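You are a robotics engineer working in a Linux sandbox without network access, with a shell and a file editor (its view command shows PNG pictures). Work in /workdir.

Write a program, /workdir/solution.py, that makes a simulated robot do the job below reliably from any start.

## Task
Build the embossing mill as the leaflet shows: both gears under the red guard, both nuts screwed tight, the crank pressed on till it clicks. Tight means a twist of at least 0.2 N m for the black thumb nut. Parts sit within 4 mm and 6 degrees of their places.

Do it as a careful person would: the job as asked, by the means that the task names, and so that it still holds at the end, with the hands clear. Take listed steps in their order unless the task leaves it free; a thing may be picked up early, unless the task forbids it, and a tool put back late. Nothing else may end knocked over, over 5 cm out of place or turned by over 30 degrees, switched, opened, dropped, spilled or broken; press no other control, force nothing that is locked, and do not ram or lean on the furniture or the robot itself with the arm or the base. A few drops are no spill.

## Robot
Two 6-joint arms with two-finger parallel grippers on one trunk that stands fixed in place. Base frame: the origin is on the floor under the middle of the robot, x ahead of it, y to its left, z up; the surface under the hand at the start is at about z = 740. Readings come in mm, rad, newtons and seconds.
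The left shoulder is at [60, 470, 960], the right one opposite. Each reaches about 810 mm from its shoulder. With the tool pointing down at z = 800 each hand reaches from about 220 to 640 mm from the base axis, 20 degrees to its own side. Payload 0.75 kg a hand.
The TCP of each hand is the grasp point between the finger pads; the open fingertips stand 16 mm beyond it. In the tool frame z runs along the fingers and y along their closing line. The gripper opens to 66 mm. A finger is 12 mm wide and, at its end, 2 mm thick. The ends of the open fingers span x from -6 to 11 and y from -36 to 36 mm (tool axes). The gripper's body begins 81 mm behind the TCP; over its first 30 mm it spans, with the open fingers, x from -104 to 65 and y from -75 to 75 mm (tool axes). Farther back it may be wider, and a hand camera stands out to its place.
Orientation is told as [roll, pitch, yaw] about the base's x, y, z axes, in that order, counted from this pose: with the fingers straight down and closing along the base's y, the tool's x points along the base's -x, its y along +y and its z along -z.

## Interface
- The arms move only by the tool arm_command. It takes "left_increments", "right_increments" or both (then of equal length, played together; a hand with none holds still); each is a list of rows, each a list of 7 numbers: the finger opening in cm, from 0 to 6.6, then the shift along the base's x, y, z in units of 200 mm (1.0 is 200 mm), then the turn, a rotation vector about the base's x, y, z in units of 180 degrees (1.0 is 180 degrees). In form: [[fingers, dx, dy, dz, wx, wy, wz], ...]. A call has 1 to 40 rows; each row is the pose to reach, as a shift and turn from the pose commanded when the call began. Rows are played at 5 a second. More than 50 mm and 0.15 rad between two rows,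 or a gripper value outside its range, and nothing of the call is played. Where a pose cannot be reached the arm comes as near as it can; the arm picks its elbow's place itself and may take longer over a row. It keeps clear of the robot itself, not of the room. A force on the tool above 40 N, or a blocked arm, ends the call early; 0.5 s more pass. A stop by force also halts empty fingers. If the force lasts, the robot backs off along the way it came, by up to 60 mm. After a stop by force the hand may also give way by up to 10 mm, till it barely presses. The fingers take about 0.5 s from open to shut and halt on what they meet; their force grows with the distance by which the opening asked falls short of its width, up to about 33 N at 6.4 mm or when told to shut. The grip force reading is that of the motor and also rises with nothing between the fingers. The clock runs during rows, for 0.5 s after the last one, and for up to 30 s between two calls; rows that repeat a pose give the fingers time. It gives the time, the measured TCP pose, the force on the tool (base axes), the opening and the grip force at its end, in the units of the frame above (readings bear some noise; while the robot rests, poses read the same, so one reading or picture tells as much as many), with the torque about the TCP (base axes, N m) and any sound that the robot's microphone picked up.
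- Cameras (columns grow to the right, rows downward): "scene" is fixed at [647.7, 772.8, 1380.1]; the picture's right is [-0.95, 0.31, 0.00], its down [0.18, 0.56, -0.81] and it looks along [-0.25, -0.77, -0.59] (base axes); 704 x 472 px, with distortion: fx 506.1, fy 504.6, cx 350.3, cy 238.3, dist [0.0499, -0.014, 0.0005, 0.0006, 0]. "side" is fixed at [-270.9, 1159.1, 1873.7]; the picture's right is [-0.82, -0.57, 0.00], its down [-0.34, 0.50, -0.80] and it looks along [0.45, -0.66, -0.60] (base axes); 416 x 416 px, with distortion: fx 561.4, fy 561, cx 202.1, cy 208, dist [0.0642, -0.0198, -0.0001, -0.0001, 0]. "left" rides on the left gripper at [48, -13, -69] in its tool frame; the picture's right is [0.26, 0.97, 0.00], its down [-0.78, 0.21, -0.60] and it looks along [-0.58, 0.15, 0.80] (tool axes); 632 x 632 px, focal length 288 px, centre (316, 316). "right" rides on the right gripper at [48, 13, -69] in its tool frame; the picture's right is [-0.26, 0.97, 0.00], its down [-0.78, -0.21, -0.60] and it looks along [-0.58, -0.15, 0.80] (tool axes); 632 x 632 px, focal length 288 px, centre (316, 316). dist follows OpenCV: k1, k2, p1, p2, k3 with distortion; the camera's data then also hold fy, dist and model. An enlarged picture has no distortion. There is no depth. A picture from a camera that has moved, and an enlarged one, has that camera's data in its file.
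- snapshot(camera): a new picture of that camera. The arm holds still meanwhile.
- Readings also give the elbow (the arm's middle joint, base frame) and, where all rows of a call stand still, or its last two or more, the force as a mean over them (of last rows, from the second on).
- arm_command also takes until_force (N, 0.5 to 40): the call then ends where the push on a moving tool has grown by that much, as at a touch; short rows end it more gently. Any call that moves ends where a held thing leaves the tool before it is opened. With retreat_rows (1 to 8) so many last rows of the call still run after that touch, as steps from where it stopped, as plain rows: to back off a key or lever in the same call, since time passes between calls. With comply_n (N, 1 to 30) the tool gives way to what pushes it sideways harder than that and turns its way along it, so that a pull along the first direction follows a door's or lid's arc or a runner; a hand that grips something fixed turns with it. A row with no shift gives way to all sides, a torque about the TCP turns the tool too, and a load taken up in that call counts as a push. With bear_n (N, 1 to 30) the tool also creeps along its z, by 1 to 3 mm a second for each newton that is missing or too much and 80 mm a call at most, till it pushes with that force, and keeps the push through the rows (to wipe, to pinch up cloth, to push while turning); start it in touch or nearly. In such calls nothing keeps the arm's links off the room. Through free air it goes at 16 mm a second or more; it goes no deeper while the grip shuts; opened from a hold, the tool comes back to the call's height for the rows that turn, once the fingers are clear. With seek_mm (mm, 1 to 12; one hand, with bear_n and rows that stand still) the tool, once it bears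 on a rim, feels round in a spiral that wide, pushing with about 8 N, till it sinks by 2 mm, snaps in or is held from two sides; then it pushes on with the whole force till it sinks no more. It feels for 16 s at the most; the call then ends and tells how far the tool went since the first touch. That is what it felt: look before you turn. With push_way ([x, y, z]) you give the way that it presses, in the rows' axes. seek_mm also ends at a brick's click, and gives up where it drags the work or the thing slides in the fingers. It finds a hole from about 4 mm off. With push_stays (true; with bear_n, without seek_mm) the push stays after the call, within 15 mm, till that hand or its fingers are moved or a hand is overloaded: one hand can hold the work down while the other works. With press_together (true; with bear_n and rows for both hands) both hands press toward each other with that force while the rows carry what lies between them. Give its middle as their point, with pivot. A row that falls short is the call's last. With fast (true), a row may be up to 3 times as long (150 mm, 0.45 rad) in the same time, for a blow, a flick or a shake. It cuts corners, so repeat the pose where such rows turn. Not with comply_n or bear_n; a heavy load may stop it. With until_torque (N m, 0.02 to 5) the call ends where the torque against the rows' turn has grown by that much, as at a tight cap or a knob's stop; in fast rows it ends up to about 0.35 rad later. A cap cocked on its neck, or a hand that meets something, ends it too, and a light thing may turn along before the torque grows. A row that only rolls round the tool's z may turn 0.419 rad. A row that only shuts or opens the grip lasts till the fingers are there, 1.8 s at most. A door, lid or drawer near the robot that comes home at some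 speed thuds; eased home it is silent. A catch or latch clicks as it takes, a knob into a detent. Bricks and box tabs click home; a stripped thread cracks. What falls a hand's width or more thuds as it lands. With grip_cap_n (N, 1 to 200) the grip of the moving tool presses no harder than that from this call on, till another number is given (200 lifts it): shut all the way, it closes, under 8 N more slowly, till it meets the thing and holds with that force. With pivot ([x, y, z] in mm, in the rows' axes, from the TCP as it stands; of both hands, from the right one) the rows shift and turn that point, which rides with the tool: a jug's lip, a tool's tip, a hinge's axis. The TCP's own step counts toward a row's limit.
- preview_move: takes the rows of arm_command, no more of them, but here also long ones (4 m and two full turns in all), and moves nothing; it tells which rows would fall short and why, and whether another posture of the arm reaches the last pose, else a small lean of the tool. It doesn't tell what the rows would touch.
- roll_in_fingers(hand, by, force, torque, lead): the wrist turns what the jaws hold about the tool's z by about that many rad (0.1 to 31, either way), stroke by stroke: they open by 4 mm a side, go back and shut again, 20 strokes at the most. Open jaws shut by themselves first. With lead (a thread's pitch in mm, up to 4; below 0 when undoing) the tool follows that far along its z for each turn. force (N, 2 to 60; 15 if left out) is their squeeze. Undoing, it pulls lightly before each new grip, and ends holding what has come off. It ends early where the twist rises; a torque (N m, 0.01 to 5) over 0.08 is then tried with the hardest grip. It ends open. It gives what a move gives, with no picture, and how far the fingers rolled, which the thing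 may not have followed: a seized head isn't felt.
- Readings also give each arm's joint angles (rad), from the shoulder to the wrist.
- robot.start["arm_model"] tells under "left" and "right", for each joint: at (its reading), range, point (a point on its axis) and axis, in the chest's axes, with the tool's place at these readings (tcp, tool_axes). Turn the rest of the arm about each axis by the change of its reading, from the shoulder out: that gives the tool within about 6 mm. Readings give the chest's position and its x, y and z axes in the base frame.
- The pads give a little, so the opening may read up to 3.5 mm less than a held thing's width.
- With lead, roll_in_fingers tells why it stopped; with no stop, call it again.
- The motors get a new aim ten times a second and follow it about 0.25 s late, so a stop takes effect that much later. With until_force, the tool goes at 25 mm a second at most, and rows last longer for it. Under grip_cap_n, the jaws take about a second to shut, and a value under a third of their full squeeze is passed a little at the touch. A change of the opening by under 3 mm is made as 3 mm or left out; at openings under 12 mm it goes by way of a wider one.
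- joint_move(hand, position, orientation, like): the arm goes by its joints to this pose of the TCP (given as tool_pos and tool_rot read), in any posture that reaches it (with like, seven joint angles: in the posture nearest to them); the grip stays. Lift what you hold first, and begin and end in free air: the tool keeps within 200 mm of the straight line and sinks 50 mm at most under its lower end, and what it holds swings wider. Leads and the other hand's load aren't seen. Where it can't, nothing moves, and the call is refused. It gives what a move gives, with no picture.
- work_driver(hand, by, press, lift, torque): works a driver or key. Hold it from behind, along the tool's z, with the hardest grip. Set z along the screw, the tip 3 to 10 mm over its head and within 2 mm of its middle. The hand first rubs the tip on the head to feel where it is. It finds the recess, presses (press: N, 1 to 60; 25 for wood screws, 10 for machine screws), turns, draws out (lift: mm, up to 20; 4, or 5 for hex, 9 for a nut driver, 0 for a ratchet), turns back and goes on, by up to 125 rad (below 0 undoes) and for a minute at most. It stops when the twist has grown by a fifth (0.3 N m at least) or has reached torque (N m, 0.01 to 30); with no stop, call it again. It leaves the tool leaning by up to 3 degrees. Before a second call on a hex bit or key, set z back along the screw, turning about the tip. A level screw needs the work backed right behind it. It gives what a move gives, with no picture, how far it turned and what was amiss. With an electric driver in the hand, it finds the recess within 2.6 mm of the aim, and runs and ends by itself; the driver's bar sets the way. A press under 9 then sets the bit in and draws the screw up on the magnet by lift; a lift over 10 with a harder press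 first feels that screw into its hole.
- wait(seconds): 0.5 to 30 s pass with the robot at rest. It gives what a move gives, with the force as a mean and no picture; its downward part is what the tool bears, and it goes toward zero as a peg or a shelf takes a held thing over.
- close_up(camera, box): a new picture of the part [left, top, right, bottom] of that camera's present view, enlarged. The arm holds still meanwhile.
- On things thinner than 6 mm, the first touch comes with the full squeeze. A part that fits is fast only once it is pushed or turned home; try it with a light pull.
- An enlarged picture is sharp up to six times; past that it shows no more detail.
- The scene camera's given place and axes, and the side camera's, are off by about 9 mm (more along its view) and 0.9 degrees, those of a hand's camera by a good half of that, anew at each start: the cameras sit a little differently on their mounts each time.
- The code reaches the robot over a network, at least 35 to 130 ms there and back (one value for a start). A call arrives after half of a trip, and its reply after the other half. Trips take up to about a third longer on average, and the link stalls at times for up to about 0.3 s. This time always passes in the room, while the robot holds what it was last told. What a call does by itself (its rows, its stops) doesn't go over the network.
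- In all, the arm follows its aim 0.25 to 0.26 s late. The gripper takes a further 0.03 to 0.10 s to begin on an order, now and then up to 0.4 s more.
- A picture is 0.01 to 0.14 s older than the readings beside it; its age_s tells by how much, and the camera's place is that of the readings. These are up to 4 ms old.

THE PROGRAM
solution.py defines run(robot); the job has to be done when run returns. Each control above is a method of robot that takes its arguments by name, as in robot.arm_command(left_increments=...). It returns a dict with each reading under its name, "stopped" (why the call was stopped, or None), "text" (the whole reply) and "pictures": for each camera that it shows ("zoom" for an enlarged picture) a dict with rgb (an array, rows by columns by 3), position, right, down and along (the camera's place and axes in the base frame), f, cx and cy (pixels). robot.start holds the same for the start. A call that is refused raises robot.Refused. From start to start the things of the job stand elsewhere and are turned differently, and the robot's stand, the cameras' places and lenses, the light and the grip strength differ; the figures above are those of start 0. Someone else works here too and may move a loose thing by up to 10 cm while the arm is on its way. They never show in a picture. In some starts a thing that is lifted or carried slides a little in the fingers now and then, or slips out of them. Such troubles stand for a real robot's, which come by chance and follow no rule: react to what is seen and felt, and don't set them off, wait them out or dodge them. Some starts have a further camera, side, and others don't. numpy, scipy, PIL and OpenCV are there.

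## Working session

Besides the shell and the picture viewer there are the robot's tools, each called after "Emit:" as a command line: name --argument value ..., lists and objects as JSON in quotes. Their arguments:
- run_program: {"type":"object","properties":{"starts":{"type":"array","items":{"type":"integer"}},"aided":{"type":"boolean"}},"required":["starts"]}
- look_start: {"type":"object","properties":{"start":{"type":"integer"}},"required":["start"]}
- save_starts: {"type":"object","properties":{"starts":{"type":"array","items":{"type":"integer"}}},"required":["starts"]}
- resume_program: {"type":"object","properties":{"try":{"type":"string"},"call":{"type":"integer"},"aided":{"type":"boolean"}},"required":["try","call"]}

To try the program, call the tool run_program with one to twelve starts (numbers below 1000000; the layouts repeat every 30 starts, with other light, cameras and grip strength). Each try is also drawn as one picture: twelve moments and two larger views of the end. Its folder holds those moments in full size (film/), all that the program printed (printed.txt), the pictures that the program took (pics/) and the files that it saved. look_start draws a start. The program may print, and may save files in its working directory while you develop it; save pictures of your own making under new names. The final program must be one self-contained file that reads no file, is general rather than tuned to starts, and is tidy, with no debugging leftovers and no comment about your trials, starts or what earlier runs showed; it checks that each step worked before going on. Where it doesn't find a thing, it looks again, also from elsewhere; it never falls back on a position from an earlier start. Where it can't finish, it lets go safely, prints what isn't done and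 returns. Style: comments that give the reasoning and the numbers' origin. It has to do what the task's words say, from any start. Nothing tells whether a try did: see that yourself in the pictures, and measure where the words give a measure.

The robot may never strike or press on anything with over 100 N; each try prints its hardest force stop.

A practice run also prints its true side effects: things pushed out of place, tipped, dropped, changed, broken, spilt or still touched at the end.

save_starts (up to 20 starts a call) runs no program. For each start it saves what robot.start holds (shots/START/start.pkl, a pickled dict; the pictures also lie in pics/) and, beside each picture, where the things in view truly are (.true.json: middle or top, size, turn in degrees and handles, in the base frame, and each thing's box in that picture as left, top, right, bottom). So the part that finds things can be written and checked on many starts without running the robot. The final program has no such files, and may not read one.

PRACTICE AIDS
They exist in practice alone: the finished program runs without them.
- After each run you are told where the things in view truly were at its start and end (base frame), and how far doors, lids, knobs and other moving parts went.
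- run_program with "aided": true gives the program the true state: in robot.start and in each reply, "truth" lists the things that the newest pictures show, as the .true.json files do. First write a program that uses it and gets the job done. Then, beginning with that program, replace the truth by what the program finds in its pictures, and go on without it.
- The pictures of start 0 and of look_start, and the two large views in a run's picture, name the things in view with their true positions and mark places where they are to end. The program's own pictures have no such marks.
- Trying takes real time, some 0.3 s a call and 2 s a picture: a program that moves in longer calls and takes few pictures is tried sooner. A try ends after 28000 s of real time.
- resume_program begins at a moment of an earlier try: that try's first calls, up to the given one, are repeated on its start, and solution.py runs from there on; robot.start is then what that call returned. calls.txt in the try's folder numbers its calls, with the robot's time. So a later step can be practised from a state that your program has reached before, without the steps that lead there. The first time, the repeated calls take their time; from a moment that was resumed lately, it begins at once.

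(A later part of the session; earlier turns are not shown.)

View /tmp/m1.png

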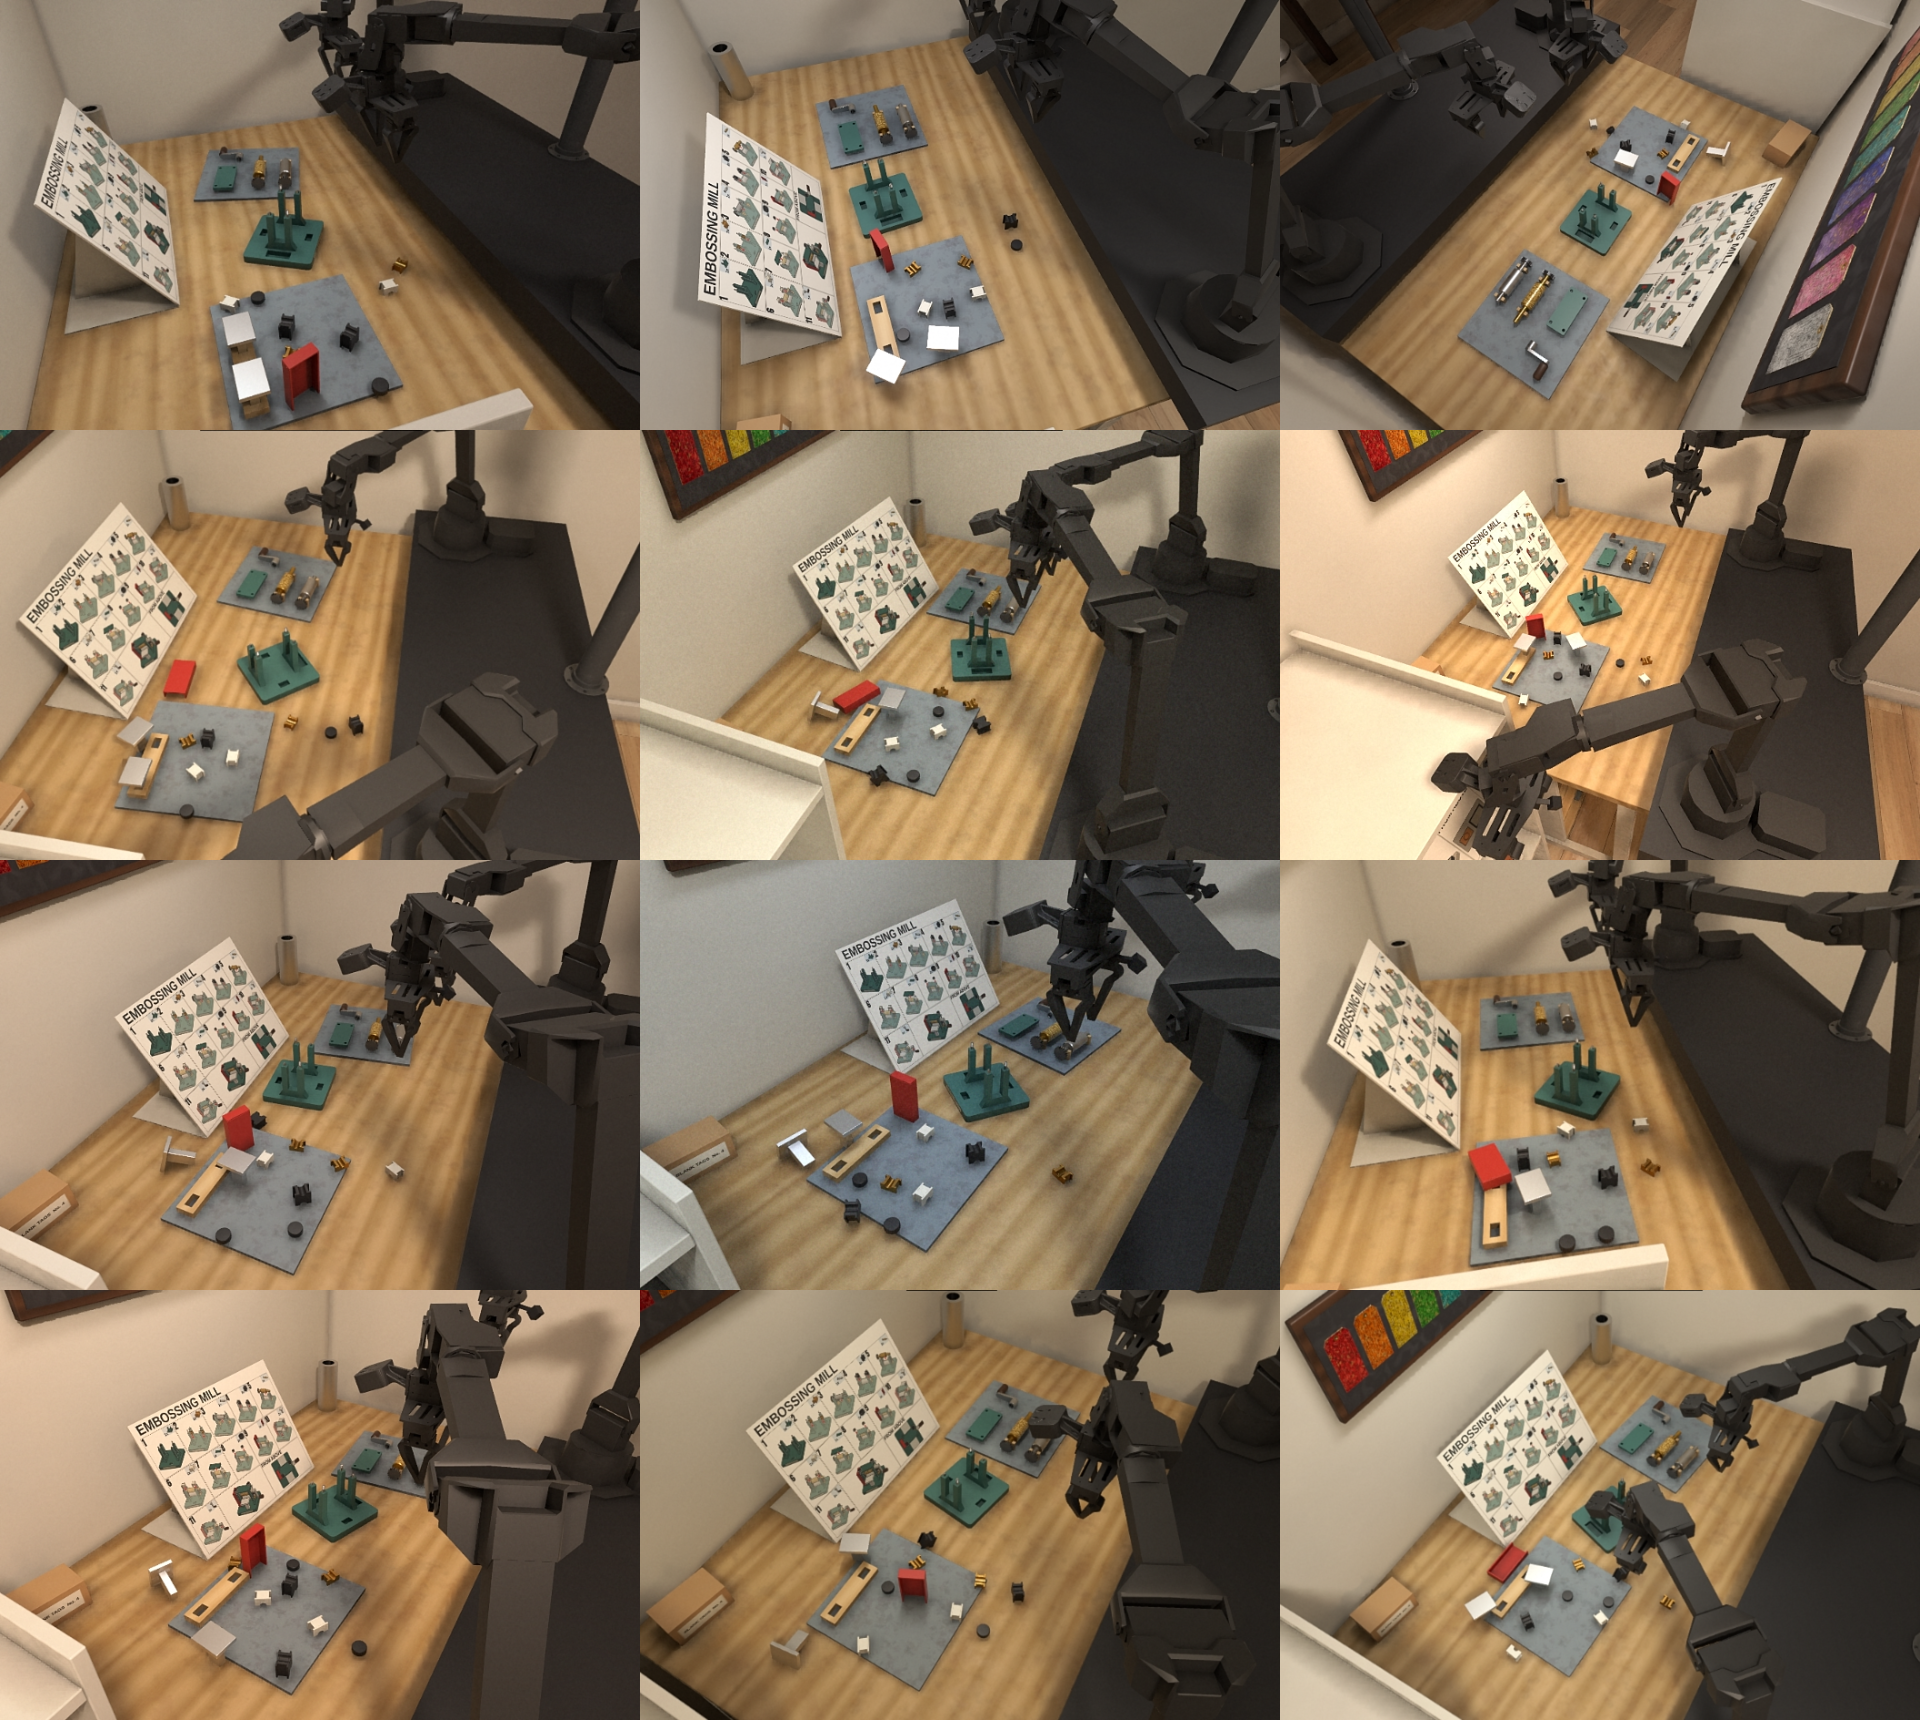

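```bash
cd /workdir; mkdir -p dev; cat > dev/tab.py <<'E'
import json,glob,pickle,collections
def things(s):
    out={}
    for f in glob.glob(f'/workdir/shots/{s}/pics/*.true.json'):
        for t in json.load(open(f))['things']:
            out[(t['name'],tuple(t['centre']))]=t
    return sorted(out.values(),key=lambda t:t['name'])
if __name__=='__main__':
    by=collections.defaultdict(list)
    keys=set()
    for s in range(30):
        for t in things(s):
            by[t['name']].append((s,t)); keys|=set(t)
    print(keys)
    for n,l in by.items():
        print(n,l[0][1]['size'],len(l))
        print('  '+' | '.join(f"{s}:{int(t['centre'][0])},{int(t['centre'][1])},{int(t['centre'][2])} y{int(t['yaw'])}"+(f" t{t['tilt']}" if t['tilt'] else '') for s,t in l))
    for s in range(30):
        d=pickle.load(open(f'/workdir/shots/{s}/start.pkl','rb'))
        print(s,d['left_tool_pos'],d['left_tool_rot'],d['right_tool_pos'],d['right_tool_rot'],d['chest position'],list(d['pictures']))
E
python3 dev/tab.py
```

```text
{'yaw', 'size', 'name', 'centre', 'foot_top_z', 'box', 'tilt'}
black spacer bearing [21.0, 30.0, 31.0] 60
  0:460,300,763 y-48 | 0:553,247,763 y152 | 1:302,96,755 y-96 | 1:499,265,763 y175 | 2:427,228,763 y135 | 2:522,331,763 y-166 | 3:252,144,755 y31 | 3:547,238,763 y3 | 4:387,188,750 y50 t90 | 4:528,402,760 y-47 t22 | 5:455,179,763 y97 | 5:582,90,763 y-161 | 6:457,263,763 y128 | 6:635,116,750 y87 t90 | 7:461,186,763 y142 | 7:552,403,760 y37 t22 | 8:389,275,763 y-82 | 8:532,209,763 y1 | 9:392,267,763 y23 | 9:479,119,763 y11 | 10:342,134,755 y34 | 10:564,121,760 y147 t22 | 11:450,127,760 y-23 t22 | 11:575,343,763 y-124 | 12:359,109,755 y-13 | 12:568,293,763 y-25 | 13:374,143,755 y74 | 13:562,198,763 y-174 | 14:473,200,763 y-17 | 14:561,282,763 y-99 | 15:426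,142,763 y-64 | 15:491,214,763 y-112 | 16:317,168,755 y-155 | 16:540,272,763 y155 | 17:405,137,760 y67 t22 | 17:619,169,763 y-86 | 18:468,175,763 y176 | 18:495,267,763 y-60 | 19:316,63,755 y-4 | 19:563,26,760 y3 t22 | 20:433,288,763 y-179 | 20:561,68,763 y96 | 21:427,243,763 y6 | 21:508,234,763 y61 | 22:327,143,755 y12 | 22:516,301,763 y61 | 23:354,131,755 y-4 | 23:558,163,763 y159 | 24:443,171,763 y82 | 24:500,275,763 y165 | 25:298,118,755 y22 | 25:613,80,760 y152 t22 | 26:385,432,750 y-113 t90 | 26:617,219,763 y130 | 27:469,356,763 y-19 | 27:587,278,763 y179 | 28:428,416,750 y-66 t90 | 28:514,314,763 y139 | 29:504,371,763 y131 | 29:576,104,750 y65 t90
black thumb nut [26.0, 26.0, 14.0] 60
  0:447,395,755 y-108 | 0:585,157,755 y-58 | 1:310,157,747 y180 | 1:601,288,755 y169 | 2:352,265,751 y-91 t40 | 2:544,167,755 y-148 | 3:302,167,747 y120 | 3:537,398,755 y-44 | 4:465,375,755 y130 | 4:490,191,755 y-48 | 5:373,106,747 y50 | 5:522,221,755 y-112 | 6:439,328,755 y-80 | 6:544,386,755 y-16 | 7:484,386,755 y-141 | 7:591,348,755 y19 | 8:411,382,755 y-70 | 8:473,388,755 y-113 | 9:308,167,747 y-174 | 9:508,64,755 y172 | 10:364,238,747 y165 | 10:573,256,755 y-79 | 11:440,206,755 y105 | 11:531,240,755 y-81 | 12:414,79,747 y123 | 12:629,257,755 y-107 | 13:465,338,755 y-142 | 13:598,350,755 y-43 | 14:365,190,747 y-17 | 14:505,301,755 y163 | 15:422,200,755 y155 | 15:668,353,755 y-98 | 16:341,234,747 y40 | 16:580,126,751 y134 t34 | 17:419,193,755 y157 | 17:528,392,755 y-84 | 18:404,184,752 y37 t43 | 18:680,304,749 y-149 t18 | 19:373,131,747 y67 | 19:678,248,751 y-169 t36 | 20:316,81,747 y140 | 20:504,296,755 y80 | 21:295,151,747 y-61 | 21:540,347,755 y-177 | 22:278,148,747 y104 | 22:525,350,755 y-97 | 23:437,405,749 y-167 t18 | 23:628,196,755 y88 | 24:368,183,747 y159 | 24:678,159,751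 y160 t38 | 25:470,293,755 y-174 | 25:514,355,749 y85 t18 | 26:412,336,755 y-31 | 26:460,402,751 y-114 t39 | 27:487,125,749 y108 t18 | 27:520,382,755 y-144 | 28:370,143,755 y155 | 28:608,128,751 y20 t39 | 29:415,229,747 y37 | 29:626,321,755 y-109
bronze bearing [21.0, 30.0, 14.0] 60
  0:295,151,747 y-53 | 0:556,299,755 y61 | 1:434,168,755 y-135 | 1:548,150,755 y116 | 2:352,161,752 y-32 t23 | 2:532,269,755 y164 | 3:391,155,747 y-15 | 3:589,246,755 y-50 | 4:432,142,755 y-48 | 4:513,125,752 y146 t19 | 5:303,68,747 y-56 | 5:581,157,755 y-62 | 6:424,162,755 y-40 | 6:521,150,755 y103 | 7:316,127,747 y70 | 7:542,323,755 y-77 | 8:305,250,747 y41 | 8:478,209,755 y-173 | 9:429,53,755 y-21 | 9:610,121,755 y-155 | 10:419,150,755 y23 | 10:553,179,755 y-22 | 11:322,133,747 y-94 | 11:552,156,755 y-127 | 12:461,86,755 y93 | 12:605,160,755 y-161 | 13:458,290,755 y-59 | 13:553,380,755 y15 | 14:310,191,747 y-9 | 14:549,148,755 y-95 | 15:362,237,747 y-130 | 15:517,158,755 y-53 | 16:436,143,755 y15 | 16:577,203,755 y67 | 17:457,311,755 y50 | 17:566,201,755 y99 | 18:299,173,747 y-26 | 18:505,314,755 y91 | 19:404,72,753 y90 t28 | 19:566,126,755 y35 | 20:400,97,755 y127 | 20:601,26,753 y169 t24 | 21:469,182,755 y94 | 21:575,230,755 y132 | 22:436,253,755 y-38 | 22:675,195,753 y85 t28 | 23:415,141,755 y66 | 23:548,213,755 y-91 | 24:293,220,747 y-120 | 24:556,170,755 y-53 | 25:424,104,755 y-102 | 25:495,169,755 y-175 | 26:296,263,747 y-94 | 26:575,127,752 y27 t20 | 27:404,194,753 y-133 t23 | 27:562,221,755 y-38 | 28:302,161,747 y14 | 28:498,212,755 y21 | 29:391,149,747 y144 | 29:556,241,755 y-11
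crank [68.0, 20.0, 62.0] 30
  0:543,-411,758 y-15 t90 | 1:612,-418,758 y1 t90 | 2:565,-399,758 y1 t90 | 3:569,-401,758 y-7 t90 | 4:608,-374,758 y-1 t90 | 5:583,-500,758 y1 t90 | 6:609,-394,758 y10 t90 | 7:603,-381,758 y-8 t90 | 8:557,-403,758 y1 t90 | 9:573,-500,758 y7 t90 | 10:622,-383,758 y-1 t90 | 11:599,-400,758 y-8 t90 | 12:626,-437,758 y-5 t90 | 13:593,-365,758 y5 t90 | 14:603,-371,758 y-6 t90 | 15:556,-382,758 y-10 t90 | 16:599,-369,758 y-8 t90 | 17:619,-399,758 y12 t90 | 18:577,-408,758 y-3 t90 | 19:569,-514,758 y-5 t90 | 20:592,-471,758 y1 t90 | 21:570,-417,758 y-4 t90 | 22:572,-414,758 y-13 t90 | 23:584,-416,758 y-5 t90 | 24:612,-388,758 y4 t90 | 25:558,-440,758 y-21 t90 | 26:561,-398,758 y2 t90 | 27:582,-410,758 y-6 t90 | 28:555,-402,758 y-2 t90 | 29:597,-419,758 y-19 t90
engraved brass roller [30.0, 30.0, 140.0] 30
  0:489,-280,769 y165 t90 | 1:523,-308,769 y-179 t90 | 2:476,-289,769 y-179 t90 | 3:497,-279,769 y173 t90 | 4:523,-261,769 y179 t90 | 5:494,-390,769 y-179 t90 | 6:504,-299,769 y-170 t90 | 7:532,-259,769 y172 t90 | 8:468,-293,769 y-179 t90 | 9:474,-400,769 y-173 t90 | 10:538,-269,769 y179 t90 | 11:529,-277,769 y172 t90 | 12:550,-318,769 y175 t90 | 13:497,-261,769 y-175 t90 | 14:529,-250,769 y174 t90 | 15:490,-257,769 y170 t90 | 16:530,-246,769 y172 t90 | 17:511,-306,769 y-168 t90 | 18:497,-291,769 y177 t90 | 19:493,-394,769 y175 t90 | 20:503,-361,769 y-179 t90 | 21:493,-298,769 y176 t90 | 22:512,-285,769 y167 t90 | 23:508,-297,769 y175 t90 | 24:517,-283,769 y-176 t90 | 25:517,-305,769 y159 t90 | 26:470,-289,769 y-178 t90 | 27:507,-290,769 y174 t90 | 28:473,-287,769 y178 t90 | 29:553,-285,769 y161 t90
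feed table [58.0, 44.0, 60.0] 60
  0:632,356,778 y-89 | 0:633,261,778 y-89 | 1:642,354,778 y139 | 1:530,335,778 y159 | 2:664,358,755 y97 t73 | 2:466,162,778 y-171 | 3:642,360,778 y-87 | 3:679,273,778 y-110 | 4:727,284,760 y11 t71 | 4:580,235,778 y-83 | 5:507,117,778 y-45 | 5:645,173,778 y-91 | 6:719,272,760 y-154 t71 | 6:584,270,778 y176 | 7:725,364,755 y81 t73 | 7:677,295,778 y173 | 8:546,439,755 y10 t73 | 8:518,308,778 y-75 | 9:680,233,760 y-22 t71 | 9:499,304,770 y175 | 10:656,442,755 y-173 t73 | 10:669,225,778 y-153 | 11:673,375,778 y66 | 11:603,246,778 y-163 | 12:647,381,755 y0 t73 | 12:763,282,755 y-81 t73 | 13:525,294,778 y1 | 13:661,276,778 y-88 | 14:632,350,778 y-90 | 14:667,261,778 y-9 | 15:591,155,778 y42 | 15:632,255,778 y-90 | 16:515,453,755 y-21 t73 | 16:669,352,778 y-140 | 17:665,345,778 y80 | 17:637,257,778 y-89 | 18:602,369,778 y118 | 18:606,256,778 y95 | 19:641,84,778 y56 | 19:714,176,760 y-168 t71 | 20:574,290,778 y57 | 20:591,187,778 y-29 | 21:598,302,778 y-76 | 21:640,195,778 y-100 | 22:724,296,755 y-77 t73 | 22:580,191,778 y-156 | 23:603,382,778 y83 | 23:598,283,778 y-105 | 24:632,350,778 y-90 | 24:632,255,778 y-90 | 25:713,284,760 y-28 t71 | 25:564,238,778 y100 | 26:571,441,760 y87 t71 | 26:515,288,778 y-96 | 27:669,382,778 y20 | 27:661,208,778 y-147 | 28:672,341,760 y-18 t71 | 28:670,242,760 y-154 t71 | 29:708,438,760 y73 t71 | 29:718,242,778 y-156
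gear guard [19.0, 50.0, 99.0] 30
  0:562,371,797 y109 | 1:601,112,797 y16 | 2:609,141,797 y-102 | 3:665,80,749 y-143 t90 | 4:687,214,754 y155 t90 | 5:643,105,797 y126 | 6:625,197,797 y-27 | 7:640,169,797 y-88 | 8:592,217,765 y105 t81 | 9:570,106,797 y176 | 10:515,246,797 y116 | 11:707,235,749 y-109 t90 | 12:573,235,797 y0 | 13:627,122,754 y68 t90 | 14:605,81,759 y90 t80 | 15:563,279,797 y-2 | 16:590,155,765 y-103 t90 | 17:507,149,797 y-12 | 18:625,170,797 y-90 | 19:549,183,797 y-123 | 20:401,52,757 y-142 t90 | 21:646,74,797 y-110 | 22:501,232,797 y-64 | 23:733,329,765 y79 t90 | 24:565,327,797 y31 | 25:563,156,797 y40 | 26:495,351,797 y91 | 27:634,140,797 y75 | 28:444,304,797 y111 | 29:610,232,797 y-3
mill base [148.0, 144.0, 116.0] 30
  0:494,2,798 y-119 | 1:568,-47,798 y-86 | 2:487,-25,798 y91 | 3:451,14,798 y40 | 4:470,-26,798 y-65 | 5:535,-109,798 y134 | 6:605,-41,798 y99 | 7:554,9,798 y146 | 8:406,3,798 y57 | 9:528,-142,798 y73 | 10:562,-46,798 y80 | 11:553,-4,798 y-108 | 12:619,-111,798 y1 | 13:541,-10,798 y-118 | 14:576,-35,798 y90 | 15:549,-29,798 y-171 | 16:454,-20,798 y-173 | 17:458,-11,798 y92 | 18:483,0,798 y-158 | 19:470,-129,798 y-20 | 20:452,-113,798 y-107 | 21:576,-84,798 y82 | 22:549,9,798 y-104 | 23:550,-10,798 y170 | 24:489,-21,798 y-164 | 25:465,-42,798 y-59 | 26:527,-22,798 y-68 | 27:568,-14,798 y-26 | 28:423,-4,798 y146 | 29:502,0,798 y-72
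plain steel roller [30.0, 30.0, 122.0] 30
  0:427,-254,769 y165 t90 | 1:456,-300,769 y-179 t90 | 2:409,-282,769 y-179 t90 | 3:432,-261,769 y173 t90 | 4:456,-251,769 y179 t90 | 5:427,-382,769 y-179 t90 | 6:437,-302,769 y-170 t90 | 7:467,-241,769 y172 t90 | 8:401,-286,769 y-179 t90 | 9:406,-399,769 y-173 t90 | 10:471,-259,769 y179 t90 | 11:464,-258,769 y172 t90 | 12:484,-304,769 y175 t90 | 13:430,-258,769 y-175 t90 | 14:464,-234,769 y174 t90 | 15:426,-236,769 y170 t90 | 16:465,-227,769 y172 t90 | 17:444,-311,769 y-168 t90 | 18:431,-279,769 y177 t90 | 19:427,-379,769 y175 t90 | 20:436,-354,769 y-179 t90 | 21:426,-284,769 y176 t90 | 22:449,-262,769 y167 t90 | 23:442,-282,769 y175 t90 | 24:450,-279,769 y-176 t90 | 25:457,-273,769 y159 t90 | 26:403,-282,769 y-178 t90 | 27:441,-274,769 y174 t90 | 28:406,-276,769 y178 t90 | 29:493,-254,769 y161 t90
top plate [108.0, 50.0, 8.0] 30
  0:578,-285,760 y-105 | 1:610,-287,760 y-89 | 2:563,-268,760 y-89 | 3:587,-271,760 y-97 | 4:611,-244,760 y-91 | 5:581,-369,760 y-89 | 6:587,-265,760 y-80 | 7:621,-251,760 y-98 | 8:555,-272,760 y-89 | 9:558,-370,760 y-83 | 10:626,-252,760 y-91 | 11:619,-270,760 y-98 | 12:638,-307,760 y-95 | 13:582,-235,760 y-85 | 14:618,-240,760 y-96 | 15:580,-253,760 y-100 | 16:619,-240,760 y-98 | 17:593,-270,760 y-78 | 18:586,-277,760 y-93 | 19:581,-383,760 y-95 | 20:590,-340,760 y-89 | 21:581,-286,760 y-94 | 22:602,-286,760 y-103 | 23:597,-286,760 y-95 | 24:603,-258,760 y-86 | 25:605,-318,760 y-111 | 26:557,-267,760 y-88 | 27:596,-280,760 y-96 | 28:561,-272,760 y-92 | 29:642,-296,760 y-109
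white top bearing [21.0, 30.0, 18.0] 60
  0:343,201,749 y-89 | 0:636,158,757 y-129 | 1:433,247,757 y86 | 1:546,248,757 y-37 | 2:293,258,749 y-139 | 2:535,405,754 y-179 t22 | 3:485,271,757 y8 | 3:548,315,757 y59 | 4:466,248,757 y-37 | 4:543,316,757 y-55 | 5:289,142,749 y-127 | 5:575,326,754 y10 t20 | 6:322,132,749 y-117 | 6:561,212,757 y176 | 7:482,311,757 y3 | 7:571,193,757 y-179 | 8:298,138,749 y-93 | 8:447,139,757 y-137 | 9:388,169,757 y153 | 9:507,166,757 y125 | 10:426,234,757 y22 | 10:542,379,757 y37 | 11:435,251,757 y69 | 11:563,415,750 y-55 t90 | 12:487,251,757 y-6 | 12:544,347,756 y153 t29 | 13:404,212,754 y85 t22 | 13:518,216,757 y-113 | 14:487,352,757 y-77 | 14:568,367,757 y147 | 15:369,166,749 y-114 | 15:523,312,757 y46 | 16:449,336,757 y129 | 16:561,328,757 y-121 | 17:330,213,749 y-39 | 17:544,275,757 y8 | 18:360,126,749 y-65 | 18:535,139,757 y-100 | 19:462,115,757 y40 | 19:507,20,750 y-74 t90 | 20:462,223,757 y-172 | 20:503,147,757 y-110 | 21:363,134,749 y81 | 21:519,153,757 y12 | 22:471,339,757 y166 | 22:573,257,757 y-179 | 23:482,123,754 y35 t17 | 23:695,370,750 y-31 t90 | 24:443,374,757 y53 | 24:602,168,757 y16 | 25:445,245,757 y-90 | 25:510,245,757 y-90 | 26:324,204,749 y173 | 26:510,217,757 y91 | 27:382,130,749 y-175 | 27:520,333,757 y7 | 28:418,194,757 y-17 | 28:544,363,757 y-78 | 29:538,167,757 y-73 | 29:585,377,757 y-29
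0 [333.7, 118.2, 1007.1] [0.012, 0.007, -0.001] [340.6, -98.4, 1042.8] [-0.012, 0.009, 0.0] [0.1, -0.0, 959.8] ['scene', 'right', 'left', 'side']
1 [282.8, 66.9, 1077.5] [0.012, 0.005, 0.0] [315.6, -161.0, 1106.9] [-0.008, 0.008, 0.0] [0.1, 0.1, 960.2] ['scene', 'right', 'left', 'side']
2 [324.8, 141.5, 1046.7] [0.007, 0.007, 0.0] [276.4, -87.7, 1066.3] [-0.012, 0.007, 0.002] [-0.0, -0.3, 960.0] ['scene', 'right', 'left', 'side']
3 [329.3, 714.1, 1039.8] [-0.022, 0.028, 0.0] [332.3, -121.5, 1007.0] [-0.011, 0.007, 0.001] [0.1, -0.1, 959.8] ['scene', 'right', 'left', 'side']
4 [314.3, 164.5, 1108.9] [0.007, 0.005, 0.0] [332.8, -119.5, 1006.9] [-0.009, 0.009, 0.002] [-0.0, -0.1, 960.0] ['scene', 'right', 'left', 'side']
5 [353.8, 682.1, 1011.7] [-0.002, -0.001, 0.002] [302.7, -183.6, 1082.4] [-0.009, 0.005, 0.002] [-0.1, 0.0, 959.9] ['scene', 'right', 'left', 'side']
6 [337.6, 107.0, 1039.0] [0.009, 0.009, 0.0] [327.8, -132.9, 1007.1] [-0.008, 0.007, 0.001] [0.1, 0.1, 960.0] ['scene', 'right', 'left', 'side']
7 [313.9, 164.6, 1080.3] [0.009, 0.007, 0.0] [310.2, -170.9, 1088.0] [-0.009, 0.007, 0.002] [0.1, -0.1, 960.0] ['scene', 'right', 'left', 'side']
8 [331.2, 125.7, 1007.2] [0.01, 0.007, 0.0] [332.6, -120.3, 1031.4] [-0.007, 0.005, 0.002] [-0.1, 0.1, 960.0] ['scene', 'right', 'left', 'side']
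9 [287.5, 40.6, 1054.0] [0.01, 0.007, -0.002] [281.4, -215.3, 1138.0] [-0.007, 0.005, 0.002] [0.0, 0.1, 960.2] ['scene', 'right', 'left', 'side']
10 [275.4, 89.9, 1054.3] [0.012, 0.007, -0.002] [313.8, -164.4, 1097.4] [-0.009, 0.009, 0.0] [0.0, 0.1, 960.1] ['scene', 'right', 'left', 'side']
11 [374.2, 187.1, 1007.5] [0.009, 0.009, -0.001] [333.6, -118.4, 1007.3] [-0.01, 0.007, 0.002] [0.0, -0.1, 959.9] ['scene', 'right', 'left', 'side']
12 [278.7, 82.7, 1054.7] [0.01, 0.005, 0.0] [266.4, -114.1, 1070.7] [-0.009, 0.007, 0.004] [0.0, 0.0, 960.0] ['scene', 'right', 'left', 'side']
13 [330.3, 127.8, 1007.4] [0.009, 0.007, 0.0] [273.2, -98.6, 1082.7] [-0.01, 0.006, 0.0] [-0.1, 0.0, 959.9] ['scene', 'right', 'left', 'side']
14 [326.5, 136.8, 1048.6] [0.008, 0.008, 0.0] [372.1, -190.9, 1008.4] [-0.009, 0.005, 0.0] [-0.0, -0.1, 959.9] ['scene', 'right', 'left', 'side']
15 [334.0, 116.1, 1007.3] [0.008, 0.009, -0.002] [335.3, -113.6, 1035.1] [-0.01, 0.005, 0.0] [-0.1, 0.1, 960.0] ['scene', 'right', 'left', 'side']
16 [367.9, 198.9, 1041.0] [0.01, 0.01, -0.001] [270.7, -104.0, 1079.8] [-0.009, 0.002, 0.0] [0.2, 0.1, 960.1] ['scene', 'right', 'left', 'side']
17 [340.6, 95.3, 1006.8] [0.009, 0.008, 0.0] [325.0, -140.1, 1007.3] [-0.011, 0.007, 0.002] [-0.2, -0.1, 959.9] ['scene', 'right', 'left', 'side']
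18 [342.4, 91.6, 1029.0] [0.011, 0.007, -0.002] [364.9, -203.9, 1007.8] [-0.009, 0.009, 0.002] [0.2, -0.0, 960.0] ['scene', 'right', 'left', 'side']
19 [347.8, 67.5, 1006.5] [0.009, 0.007, -0.002] [327.6, -260.7, 1112.7] [-0.007, 0.005, 0.0] [-0.0, -0.1, 959.8] ['scene', 'right', 'left', 'side']
20 [347.6, 65.6, 1006.9] [0.011, 0.007, 0.0] [422.1, -294.3, 1047.7] [-0.004, 0.01, 0.0] [0.1, 0.1, 960.0] ['scene', 'right', 'left', 'side']
21 [275.1, 92.4, 1080.1] [0.011, 0.007, 0.0] [296.2, -194.6, 1101.5] [-0.008, 0.006, 0.0] [0.0, -0.0, 960.0] ['scene', 'right', 'left', 'side']
22 [328.4, 712.7, 1005.2] [0.002, 0.002, 0.002] [265.9, -114.7, 1070.5] [-0.009, 0.005, 0.005] [-0.1, 0.0, 960.1] ['scene', 'right', 'left', 'side']
23 [312.4, 167.3, 1050.9] [0.009, 0.007, 0.0] [318.5, -154.5, 1043.8] [-0.01, 0.009, 0.0] [-0.0, -0.0, 960.0] ['scene', 'right', 'left', 'side']
24 [326.8, 138.4, 1053.0] [0.011, 0.007, 0.0] [319.9, -152.6, 1042.5] [-0.008, 0.005, 0.0] [-0.0, 0.0, 960.1] ['scene', 'right', 'left', 'side']
25 [343.4, 87.1, 1038.7] [0.013, 0.009, -0.002] [315.9, -160.8, 1089.6] [-0.009, 0.007, 0.0] [-0.0, -0.2, 959.8] ['scene', 'right', 'left', 'side']
26 [324.9, 141.6, 1007.0] [0.011, 0.007, -0.002] [321.8, -147.5, 1008.1] [-0.009, 0.005, 0.001] [-0.1, -0.2, 960.2] ['scene', 'right', 'left', 'side']
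27 [377.1, 181.4, 1007.2] [0.011, 0.011, -0.002] [331.1, -126.0, 1008.2] [-0.009, 0.005, 0.0] [-0.2, -0.1, 960.2] ['scene', 'right', 'left', 'side']
28 [323.6, 144.6, 1007.8] [0.01, 0.007, -0.001] [272.7, -97.9, 1082.5] [-0.01, 0.007, 0.002] [0.0, 0.0, 959.9] ['scene', 'right', 'left', 'side']
29 [397.7, 209.8, 1007.2] [0.009, 0.009, -0.002] [268.6, -108.8, 1075.7] [-0.009, 0.004, 0.002] [0.1, 0.1, 960.0] ['scene', 'right', 'left', 'side']
```

```bash
cd /workdir; cat > solution.py <<'E'
import numpy as np, cv2
def run(robot):
    print([m for m in dir(robot) if not m.startswith('_')])
    print(robot.start.keys())
    print(robot.start.get('truth'))
    r=robot.close_up(camera='right',box=[270,365,420,515])
    print(r['text']); print({k:(v if k!='rgb' else v.shape) for k,v in r['pictures']['zoom'].items()})
    robot.close_up(camera='right',box=[380,365,530,515])
    robot.close_up(camera='right',box=[270,450,420,600])
    robot.close_up(camera='right',box=[380,450,530,600])
    robot.close_up(camera='left',box=[0,390,240,630])
    robot.close_up(camera='scene',box=[250,190,370,310])
    robot.close_up(camera='scene',box=[220,140,340,230])
    robot.close_up(camera='scene',box=[230,310,440,470])
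    r=robot.arm_command(left_increments=[[6.6,0.1,0,0,0,0,0]])
    print(r['text']); print(r.keys(), r['pictures'].keys())
E
```

```text
(no output)
```

Emit:
run_program --starts '[0]' --aided true

```text
start 0: the program ran to its end; ended at 1 s after 9 calls; force stops 0; side effects: none; picture: runs/003_start0/film.png
truly, at the start (base frame, mm): mill base middle [494.0, 2.0, 798.0], turned -119.0 degrees; bronze bearing middle [295.0, 151.0, 747.0], turned -53.0 degrees; bronze bearing middle [556.0, 299.0, 755.0], turned 61.0 degrees; black spacer bearing middle [460.0, 300.0, 763.0], turned -48.0 degrees; black spacer bearing middle [553.0, 247.0, 763.0], turned 152.0 degrees; white top bearing middle [343.0, 201.0, 749.0], turned -89.0 degrees; white top bearing middle [636.0, 158.0, 757.0], turned -129.0 degrees; plain steel roller middle [427.0, -254.0, 769.0], turned 165.0 degrees; engraved brass roller middle [489.0, -280.0, 769.0], turned 165.0 degrees; top plate middle [578.0, -285.0, 760.0], turned -105.0 degrees; feed table middle [632.0, 356.0, 778.0], turned -89.0 degrees; feed table middle [633.0, 261.0, 778.0], turned -89.0 degrees; gear guard middle [562.0, 371.0, 797.0], turned 109.0 degrees; black thumb nut middle [447.0, 395.0, 755.0], turned -108.0 degrees; black thumb nut middle [585.0, 157.0, 755.0], turned -58.0 degrees; crank middle [543.0, -411.0, 758.0], turned -15.0 degrees
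truly, at the end (base frame, mm): mill base middle [494.0, 2.0, 798.0], turned -119.0 degrees; bronze bearing middle [295.0, 151.0, 747.0], turned -53.0 degrees; bronze bearing middle [556.0, 299.0, 755.0], turned 61.0 degrees; black spacer bearing middle [460.0, 300.0, 763.0], turned -48.0 degrees; black spacer bearing middle [553.0, 247.0, 763.0], turned 152.0 degrees; white top bearing middle [343.0, 201.0, 749.0], turned -89.0 degrees; white top bearing middle [636.0, 158.0, 757.0], turned -129.0 degrees; plain steel roller middle [427.0, -254.0, 769.0], turned 165.0 degrees; engraved brass roller middle [489.0, -280.0, 769.0], turned 165.0 degrees; top plate middle [578.0, -285.0, 760.0], turned -105.0 degrees; feed table middle [632.0, 356.0, 778.0], turned -89.0 degrees; feed table middle [633.0, 261.0, 778.0], turned -89.0 degrees; gear guard middle [562.0, 371.0, 797.0], turned 109.0 degrees; black thumb nut middle [447.0, 395.0, 755.0], turned -108.0 degrees; black thumb nut middle [585.0, 157.0, 755.0], turned -58.0 degrees; crank middle [543.0, -411.0, 758.0], turned -15.0 degrees
8.0, -285.0, 760.0], 'size': [108.0, 50.0, 8.0], 'yaw': -105.0, 'tilt': 0, 'foot_top_z': [756.0, 764.0]}, {'name': 'feed table', 'centre': [632.0, 356.0, 778.0], 'size': [58.0, 44.0, 60.0], 'yaw': -89.0, 'tilt': 0, 'foot_top_z': [748.0, 808.0]}, {'name': 'feed table', 'centre': [633.0, 261.0, 778.0], 'size': [58.0, 44.0, 60.0], 'yaw': -89.0, 'tilt': 0, 'foot_top_z': [748.0, 808.0]}, {'name': 'gear guard', 'centre': [562.0, 371.0, 797.0], 'size': [19.0, 50.0, 99.0], 'yaw': 109.0, 'tilt': 0, 'foot_top_z': [748.0, 847.0]}, {'name': 'black thumb nut', 'centre': [447.0, 395.0, 755.0], 'size': [26.0, 26.0, 14.0], 'yaw': -108.0, 'tilt': 0, 'foot_top_z': [748.0, 762.0]}, {'name': 'black thumb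 nut', 'centre': [585.0, 157.0, 755.0], 'size': [26.0, 26.0, 14.0], 'yaw': -58.0, 'tilt': 0, 'foot_top_z': [748.0, 762.0]}, {'name': 'crank', 'centre': [543.0, -411.0, 758.0], 'size': [68.0, 20.0, 62.0], 'yaw': -15.0, 'tilt': 90, 'foot_top_z': [748.0, 768.0]}]
4.21 times; it has an f, cx and cy of its own
{'position': array([ 293.6,  -84.3, 1113.7]), 'right': array([ 0.2559,  0.9666, -0.0134]), 'down': array([ 0.7812, -0.1987,  0.5917]), 'along': array([ 0.5693, -0.1619, -0.806 ]), 'f': 1215.2, 'cx': 193.8, 'cy': -206.5, 'age_s': 0.035, 'rgb': (632, 632, 3)}
clock: 1.3
left_tool_pos: [351.4, 119.0, 1009.4]
left_tool_rot: [0.009, 0.003, -0.002]
left_wrist_force: [-10.2, 13.2, -6.7]
left_wrist_torque: [-0.32, -0.14, 0.0]
left_finger_gap: 66.0
left_gripper_force: 0.0
left_joint angles: [0.88, 0.349, 0.0, 1.265, -0.003, 1.538, 0.876]
left_elbow: [161.2, 348.1, 1222.1]
right_tool_pos: [340.8, -98.0, 1042.7]
right_tool_rot: [-0.01, 0.007, 0.0]
right_wrist_force: [4.4, 5.1, 3.5]
right_wrist_torque: [-0.2, 0.14, -0.01]
right_finger_gap: 66.0
right_gripper_force: 0.0
right_joint angles: [0.925, 0.393, 0.0, 1.084, 0.0, 1.677, 0.923]
right_elbow: [162.0, -333.9, 1214.0]
left joints allow a turn about the tool's z of: [3.84, -2.094]
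chest position: [0.1, -0.0, 959.8]
chest axes: [[1.0, 0.0, 0.0], [0.0, 1.0, 0.0], [0.0, 0.0, 1.0]]
dict_keys(['stopped', 'text', 'clock', 'left_tool_pos', 'left_tool_rot', 'left_wrist_force', 'left_wrist_torque', 'left_finger_gap', 'left_gripper_force', 'left_joint angles', 'left_elbow', 'right_tool_pos', 'right_tool_rot', 'right_wrist_force', 'right_wrist_torque', 'right_finger_gap', 'right_gripper_force', 'right_joint angles', 'right_elbow', "left joints allow a turn about the tool's z of", 'chest position', 'chest axes', 'truth', 'pictures']) dict_keys([])
```

```bash
cd /workdir; ls -R runs/003_start0; head -c 1500 runs/003_start0/printed.txt; cat runs/003_start0/calls.txt; cd runs/003_start0/pics; python3 -c "
import cv2,glob,numpy as np
f=sorted(glob.glob('*zoom*.png')); print(f)
im=[cv2.imread(x) for x in f]
r=[i[::-1,::-1] for i in im[:4]]
cv2.imwrite('/tmp/a.png',np.vstack([np.hstack([r[3],r[2]]),np.hstack([r[1],r[0]])]))
"
```

```text
runs/003_start0:
calls.txt
film
film.png
pics
printed.txt
solution.py

runs/003_start0/film:
00_0s.png
01_0s.png
02_0s.png
03_0s.png
04_0s.png
05_0s.png
06_1s.png
07_1s.png
08_1s.png
09_1s.png
10_1s.png
11_1s.png

runs/003_start0/pics:
000_left.json
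000_left.png
000_right.json
000_right.png
000_scene.json
000_scene.png
000_side.json
000_side.png
001_zoom.json
001_zoom.png
002_zoom.json
002_zoom.png
003_zoom.json
003_zoom.png
004_zoom.json
004_zoom.png
005_zoom.json
005_zoom.png
006_zoom.json
006_zoom.png
007_zoom.json
007_zoom.png
008_zoom.json
008_zoom.png
['Refused', 'start']
dict_keys(['stopped', 'text', 'clock', 'left_tool_pos', 'left_tool_rot', 'left_wrist_force', 'left_wrist_torque', 'left_finger_gap', 'left_gripper_force', 'left_joint angles', 'left_elbow', 'right_tool_pos', 'right_tool_rot', 'right_wrist_force', 'right_wrist_torque', 'right_finger_gap', 'right_gripper_force', 'right_joint angles', 'right_elbow', 'chest position', 'chest axes', 'truth', 'pictures', 'arm_model'])
[{'name': 'mill base', 'centre': [494.0, 2.0, 798.0], 'size': [148.0, 144.0, 116.0], 'yaw': -119.0, 'tilt': 0, 'foot_top_z': [740.0, 856.0]}, {'name': 'bronze bearing', 'centre': [295.0, 151.0, 747.0], 'size': [21.0, 30.0, 14.0], 'yaw': -53.0, 'tilt': 0, 'foot_top_z': [740.0, 754.0]}, {'name': 'bronze bearing', 'centre': [556.0, 299.0, 755.0], 'size': [21.0, 30.0, 14.0], 'yaw': 61.0, 'tilt': 0, 'foot_top_z': [748.0, 762.0]}, {'name': 'black spacer bearing', 'centre': [460.0, 300.0, 763.0], 'size': [21.0, 30.0, 31.0], 'yaw': -48.0, 'tilt': 0, 'foot_top_z': [748.0, 779.0]}, {'name': 'black spacer bearing', 'centre': [553.0, 247.0, 763.0], 'size': [21.0, 30.0, 31.0], 'yaw': 152.0, 'tilt': 0, 'foot_top_z': [748.0, 779.0]}, {'name': 'white top bearing', 'centre': [343.0, 201.0, 749.0], 'size': [21.0, 30.0, 18.0], 'yaw': -89.0, 'tilt': 0, 'foot_top_z': [740.0, 758.0]}, {'name': 'white top bearing', 'centre': [636.0, 158.0, 757.0], 'size': [21.0, 30.0, 18.0], 'yaw': -129.0, 'tilt': 0, 'foot_top_z': [748.0, 766.0]}, {'name': 'plain steel roller',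 'centre'1 0.1 s close_up
2 0.1 s close_up
3 0.2 s close_up
4 0.3 s close_up
5 0.4 s close_up
6 0.4 s close_up
7 0.5 s close_up
8 0.6 s close_up
9 1.3 s arm_command
['001_zoom.png', '002_zoom.png', '003_zoom.png', '004_zoom.png', '005_zoom.png', '006_zoom.png', '007_zoom.png', '008_zoom.png']
```

View /tmp/a.png

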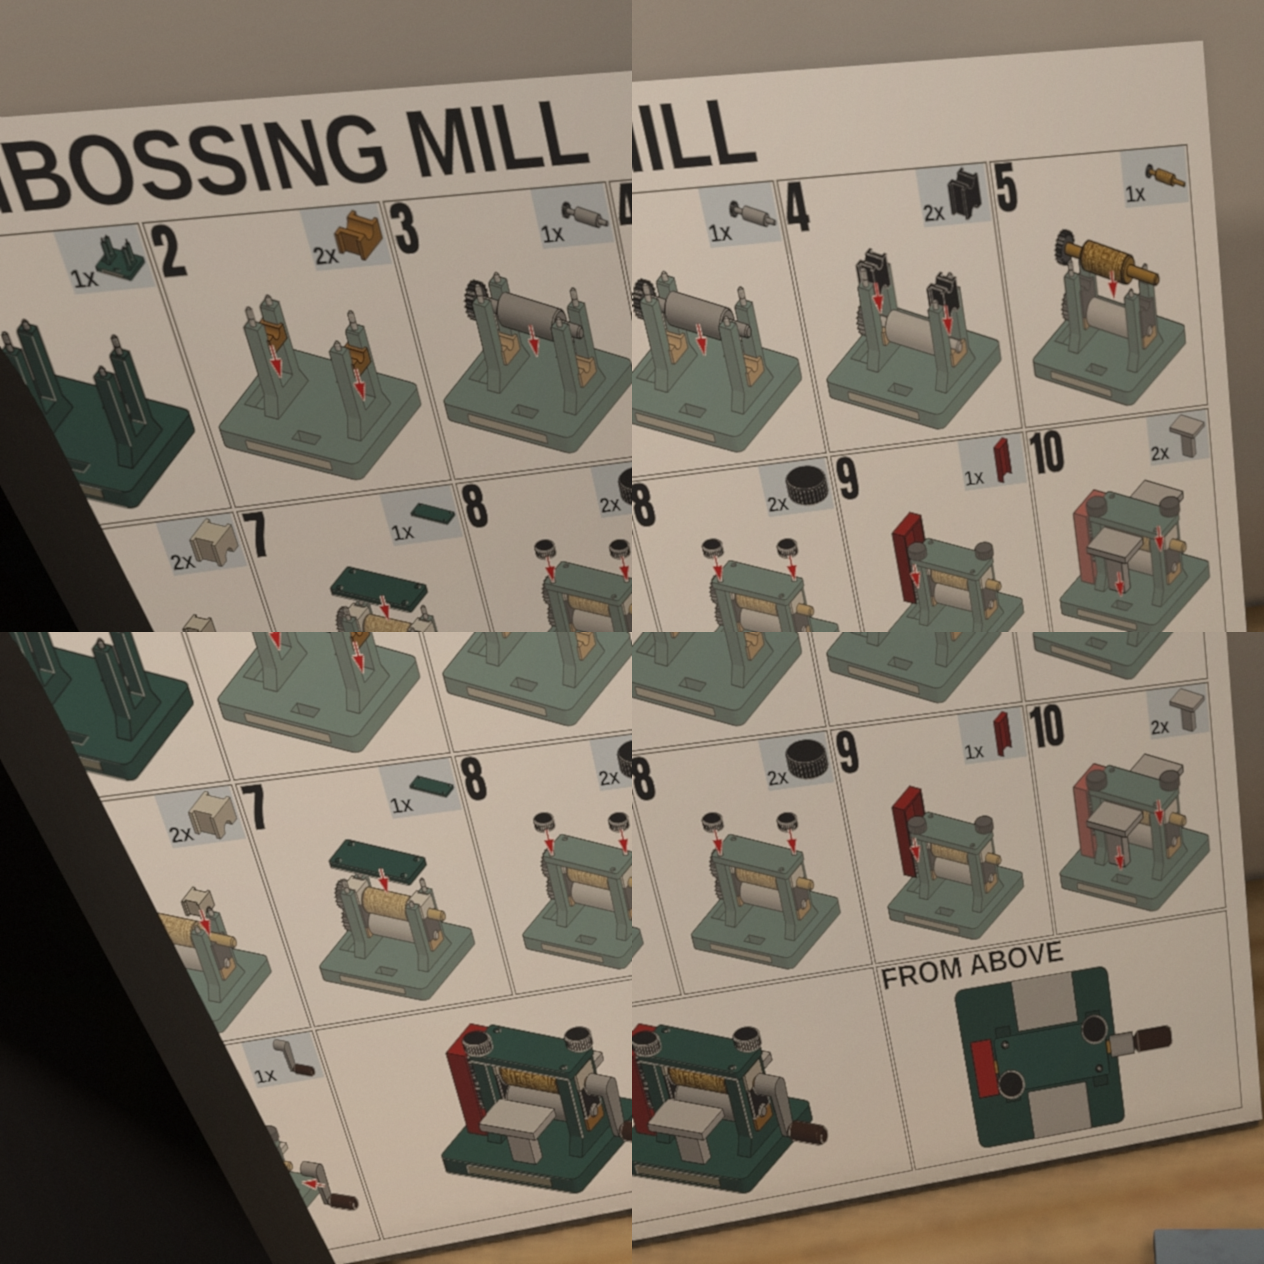

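```bash
cd /workdir/runs/003_start0/pics; python3 -c "
import cv2,glob,numpy as np
f=sorted(glob.glob('*zoom*.png')); 
im=[cv2.imread(x) for x in f]; print([i.shape for i in im])
im=[cv2.copyMakeBorder(i,0,710-i.shape[0],0,710-i.shape[1],0) for i in im]
cv2.imwrite('/tmp/a.png',np.vstack([np.hstack([im[4][::-1,::-1],im[5]]),np.hstack([im[6],im[7]])]))
"
```

```text
[(632, 632, 3), (632, 632, 3), (632, 632, 3), (632, 632, 3), (632, 632, 3), (474, 704, 3), (474, 704, 3), (474, 704, 3)]
```

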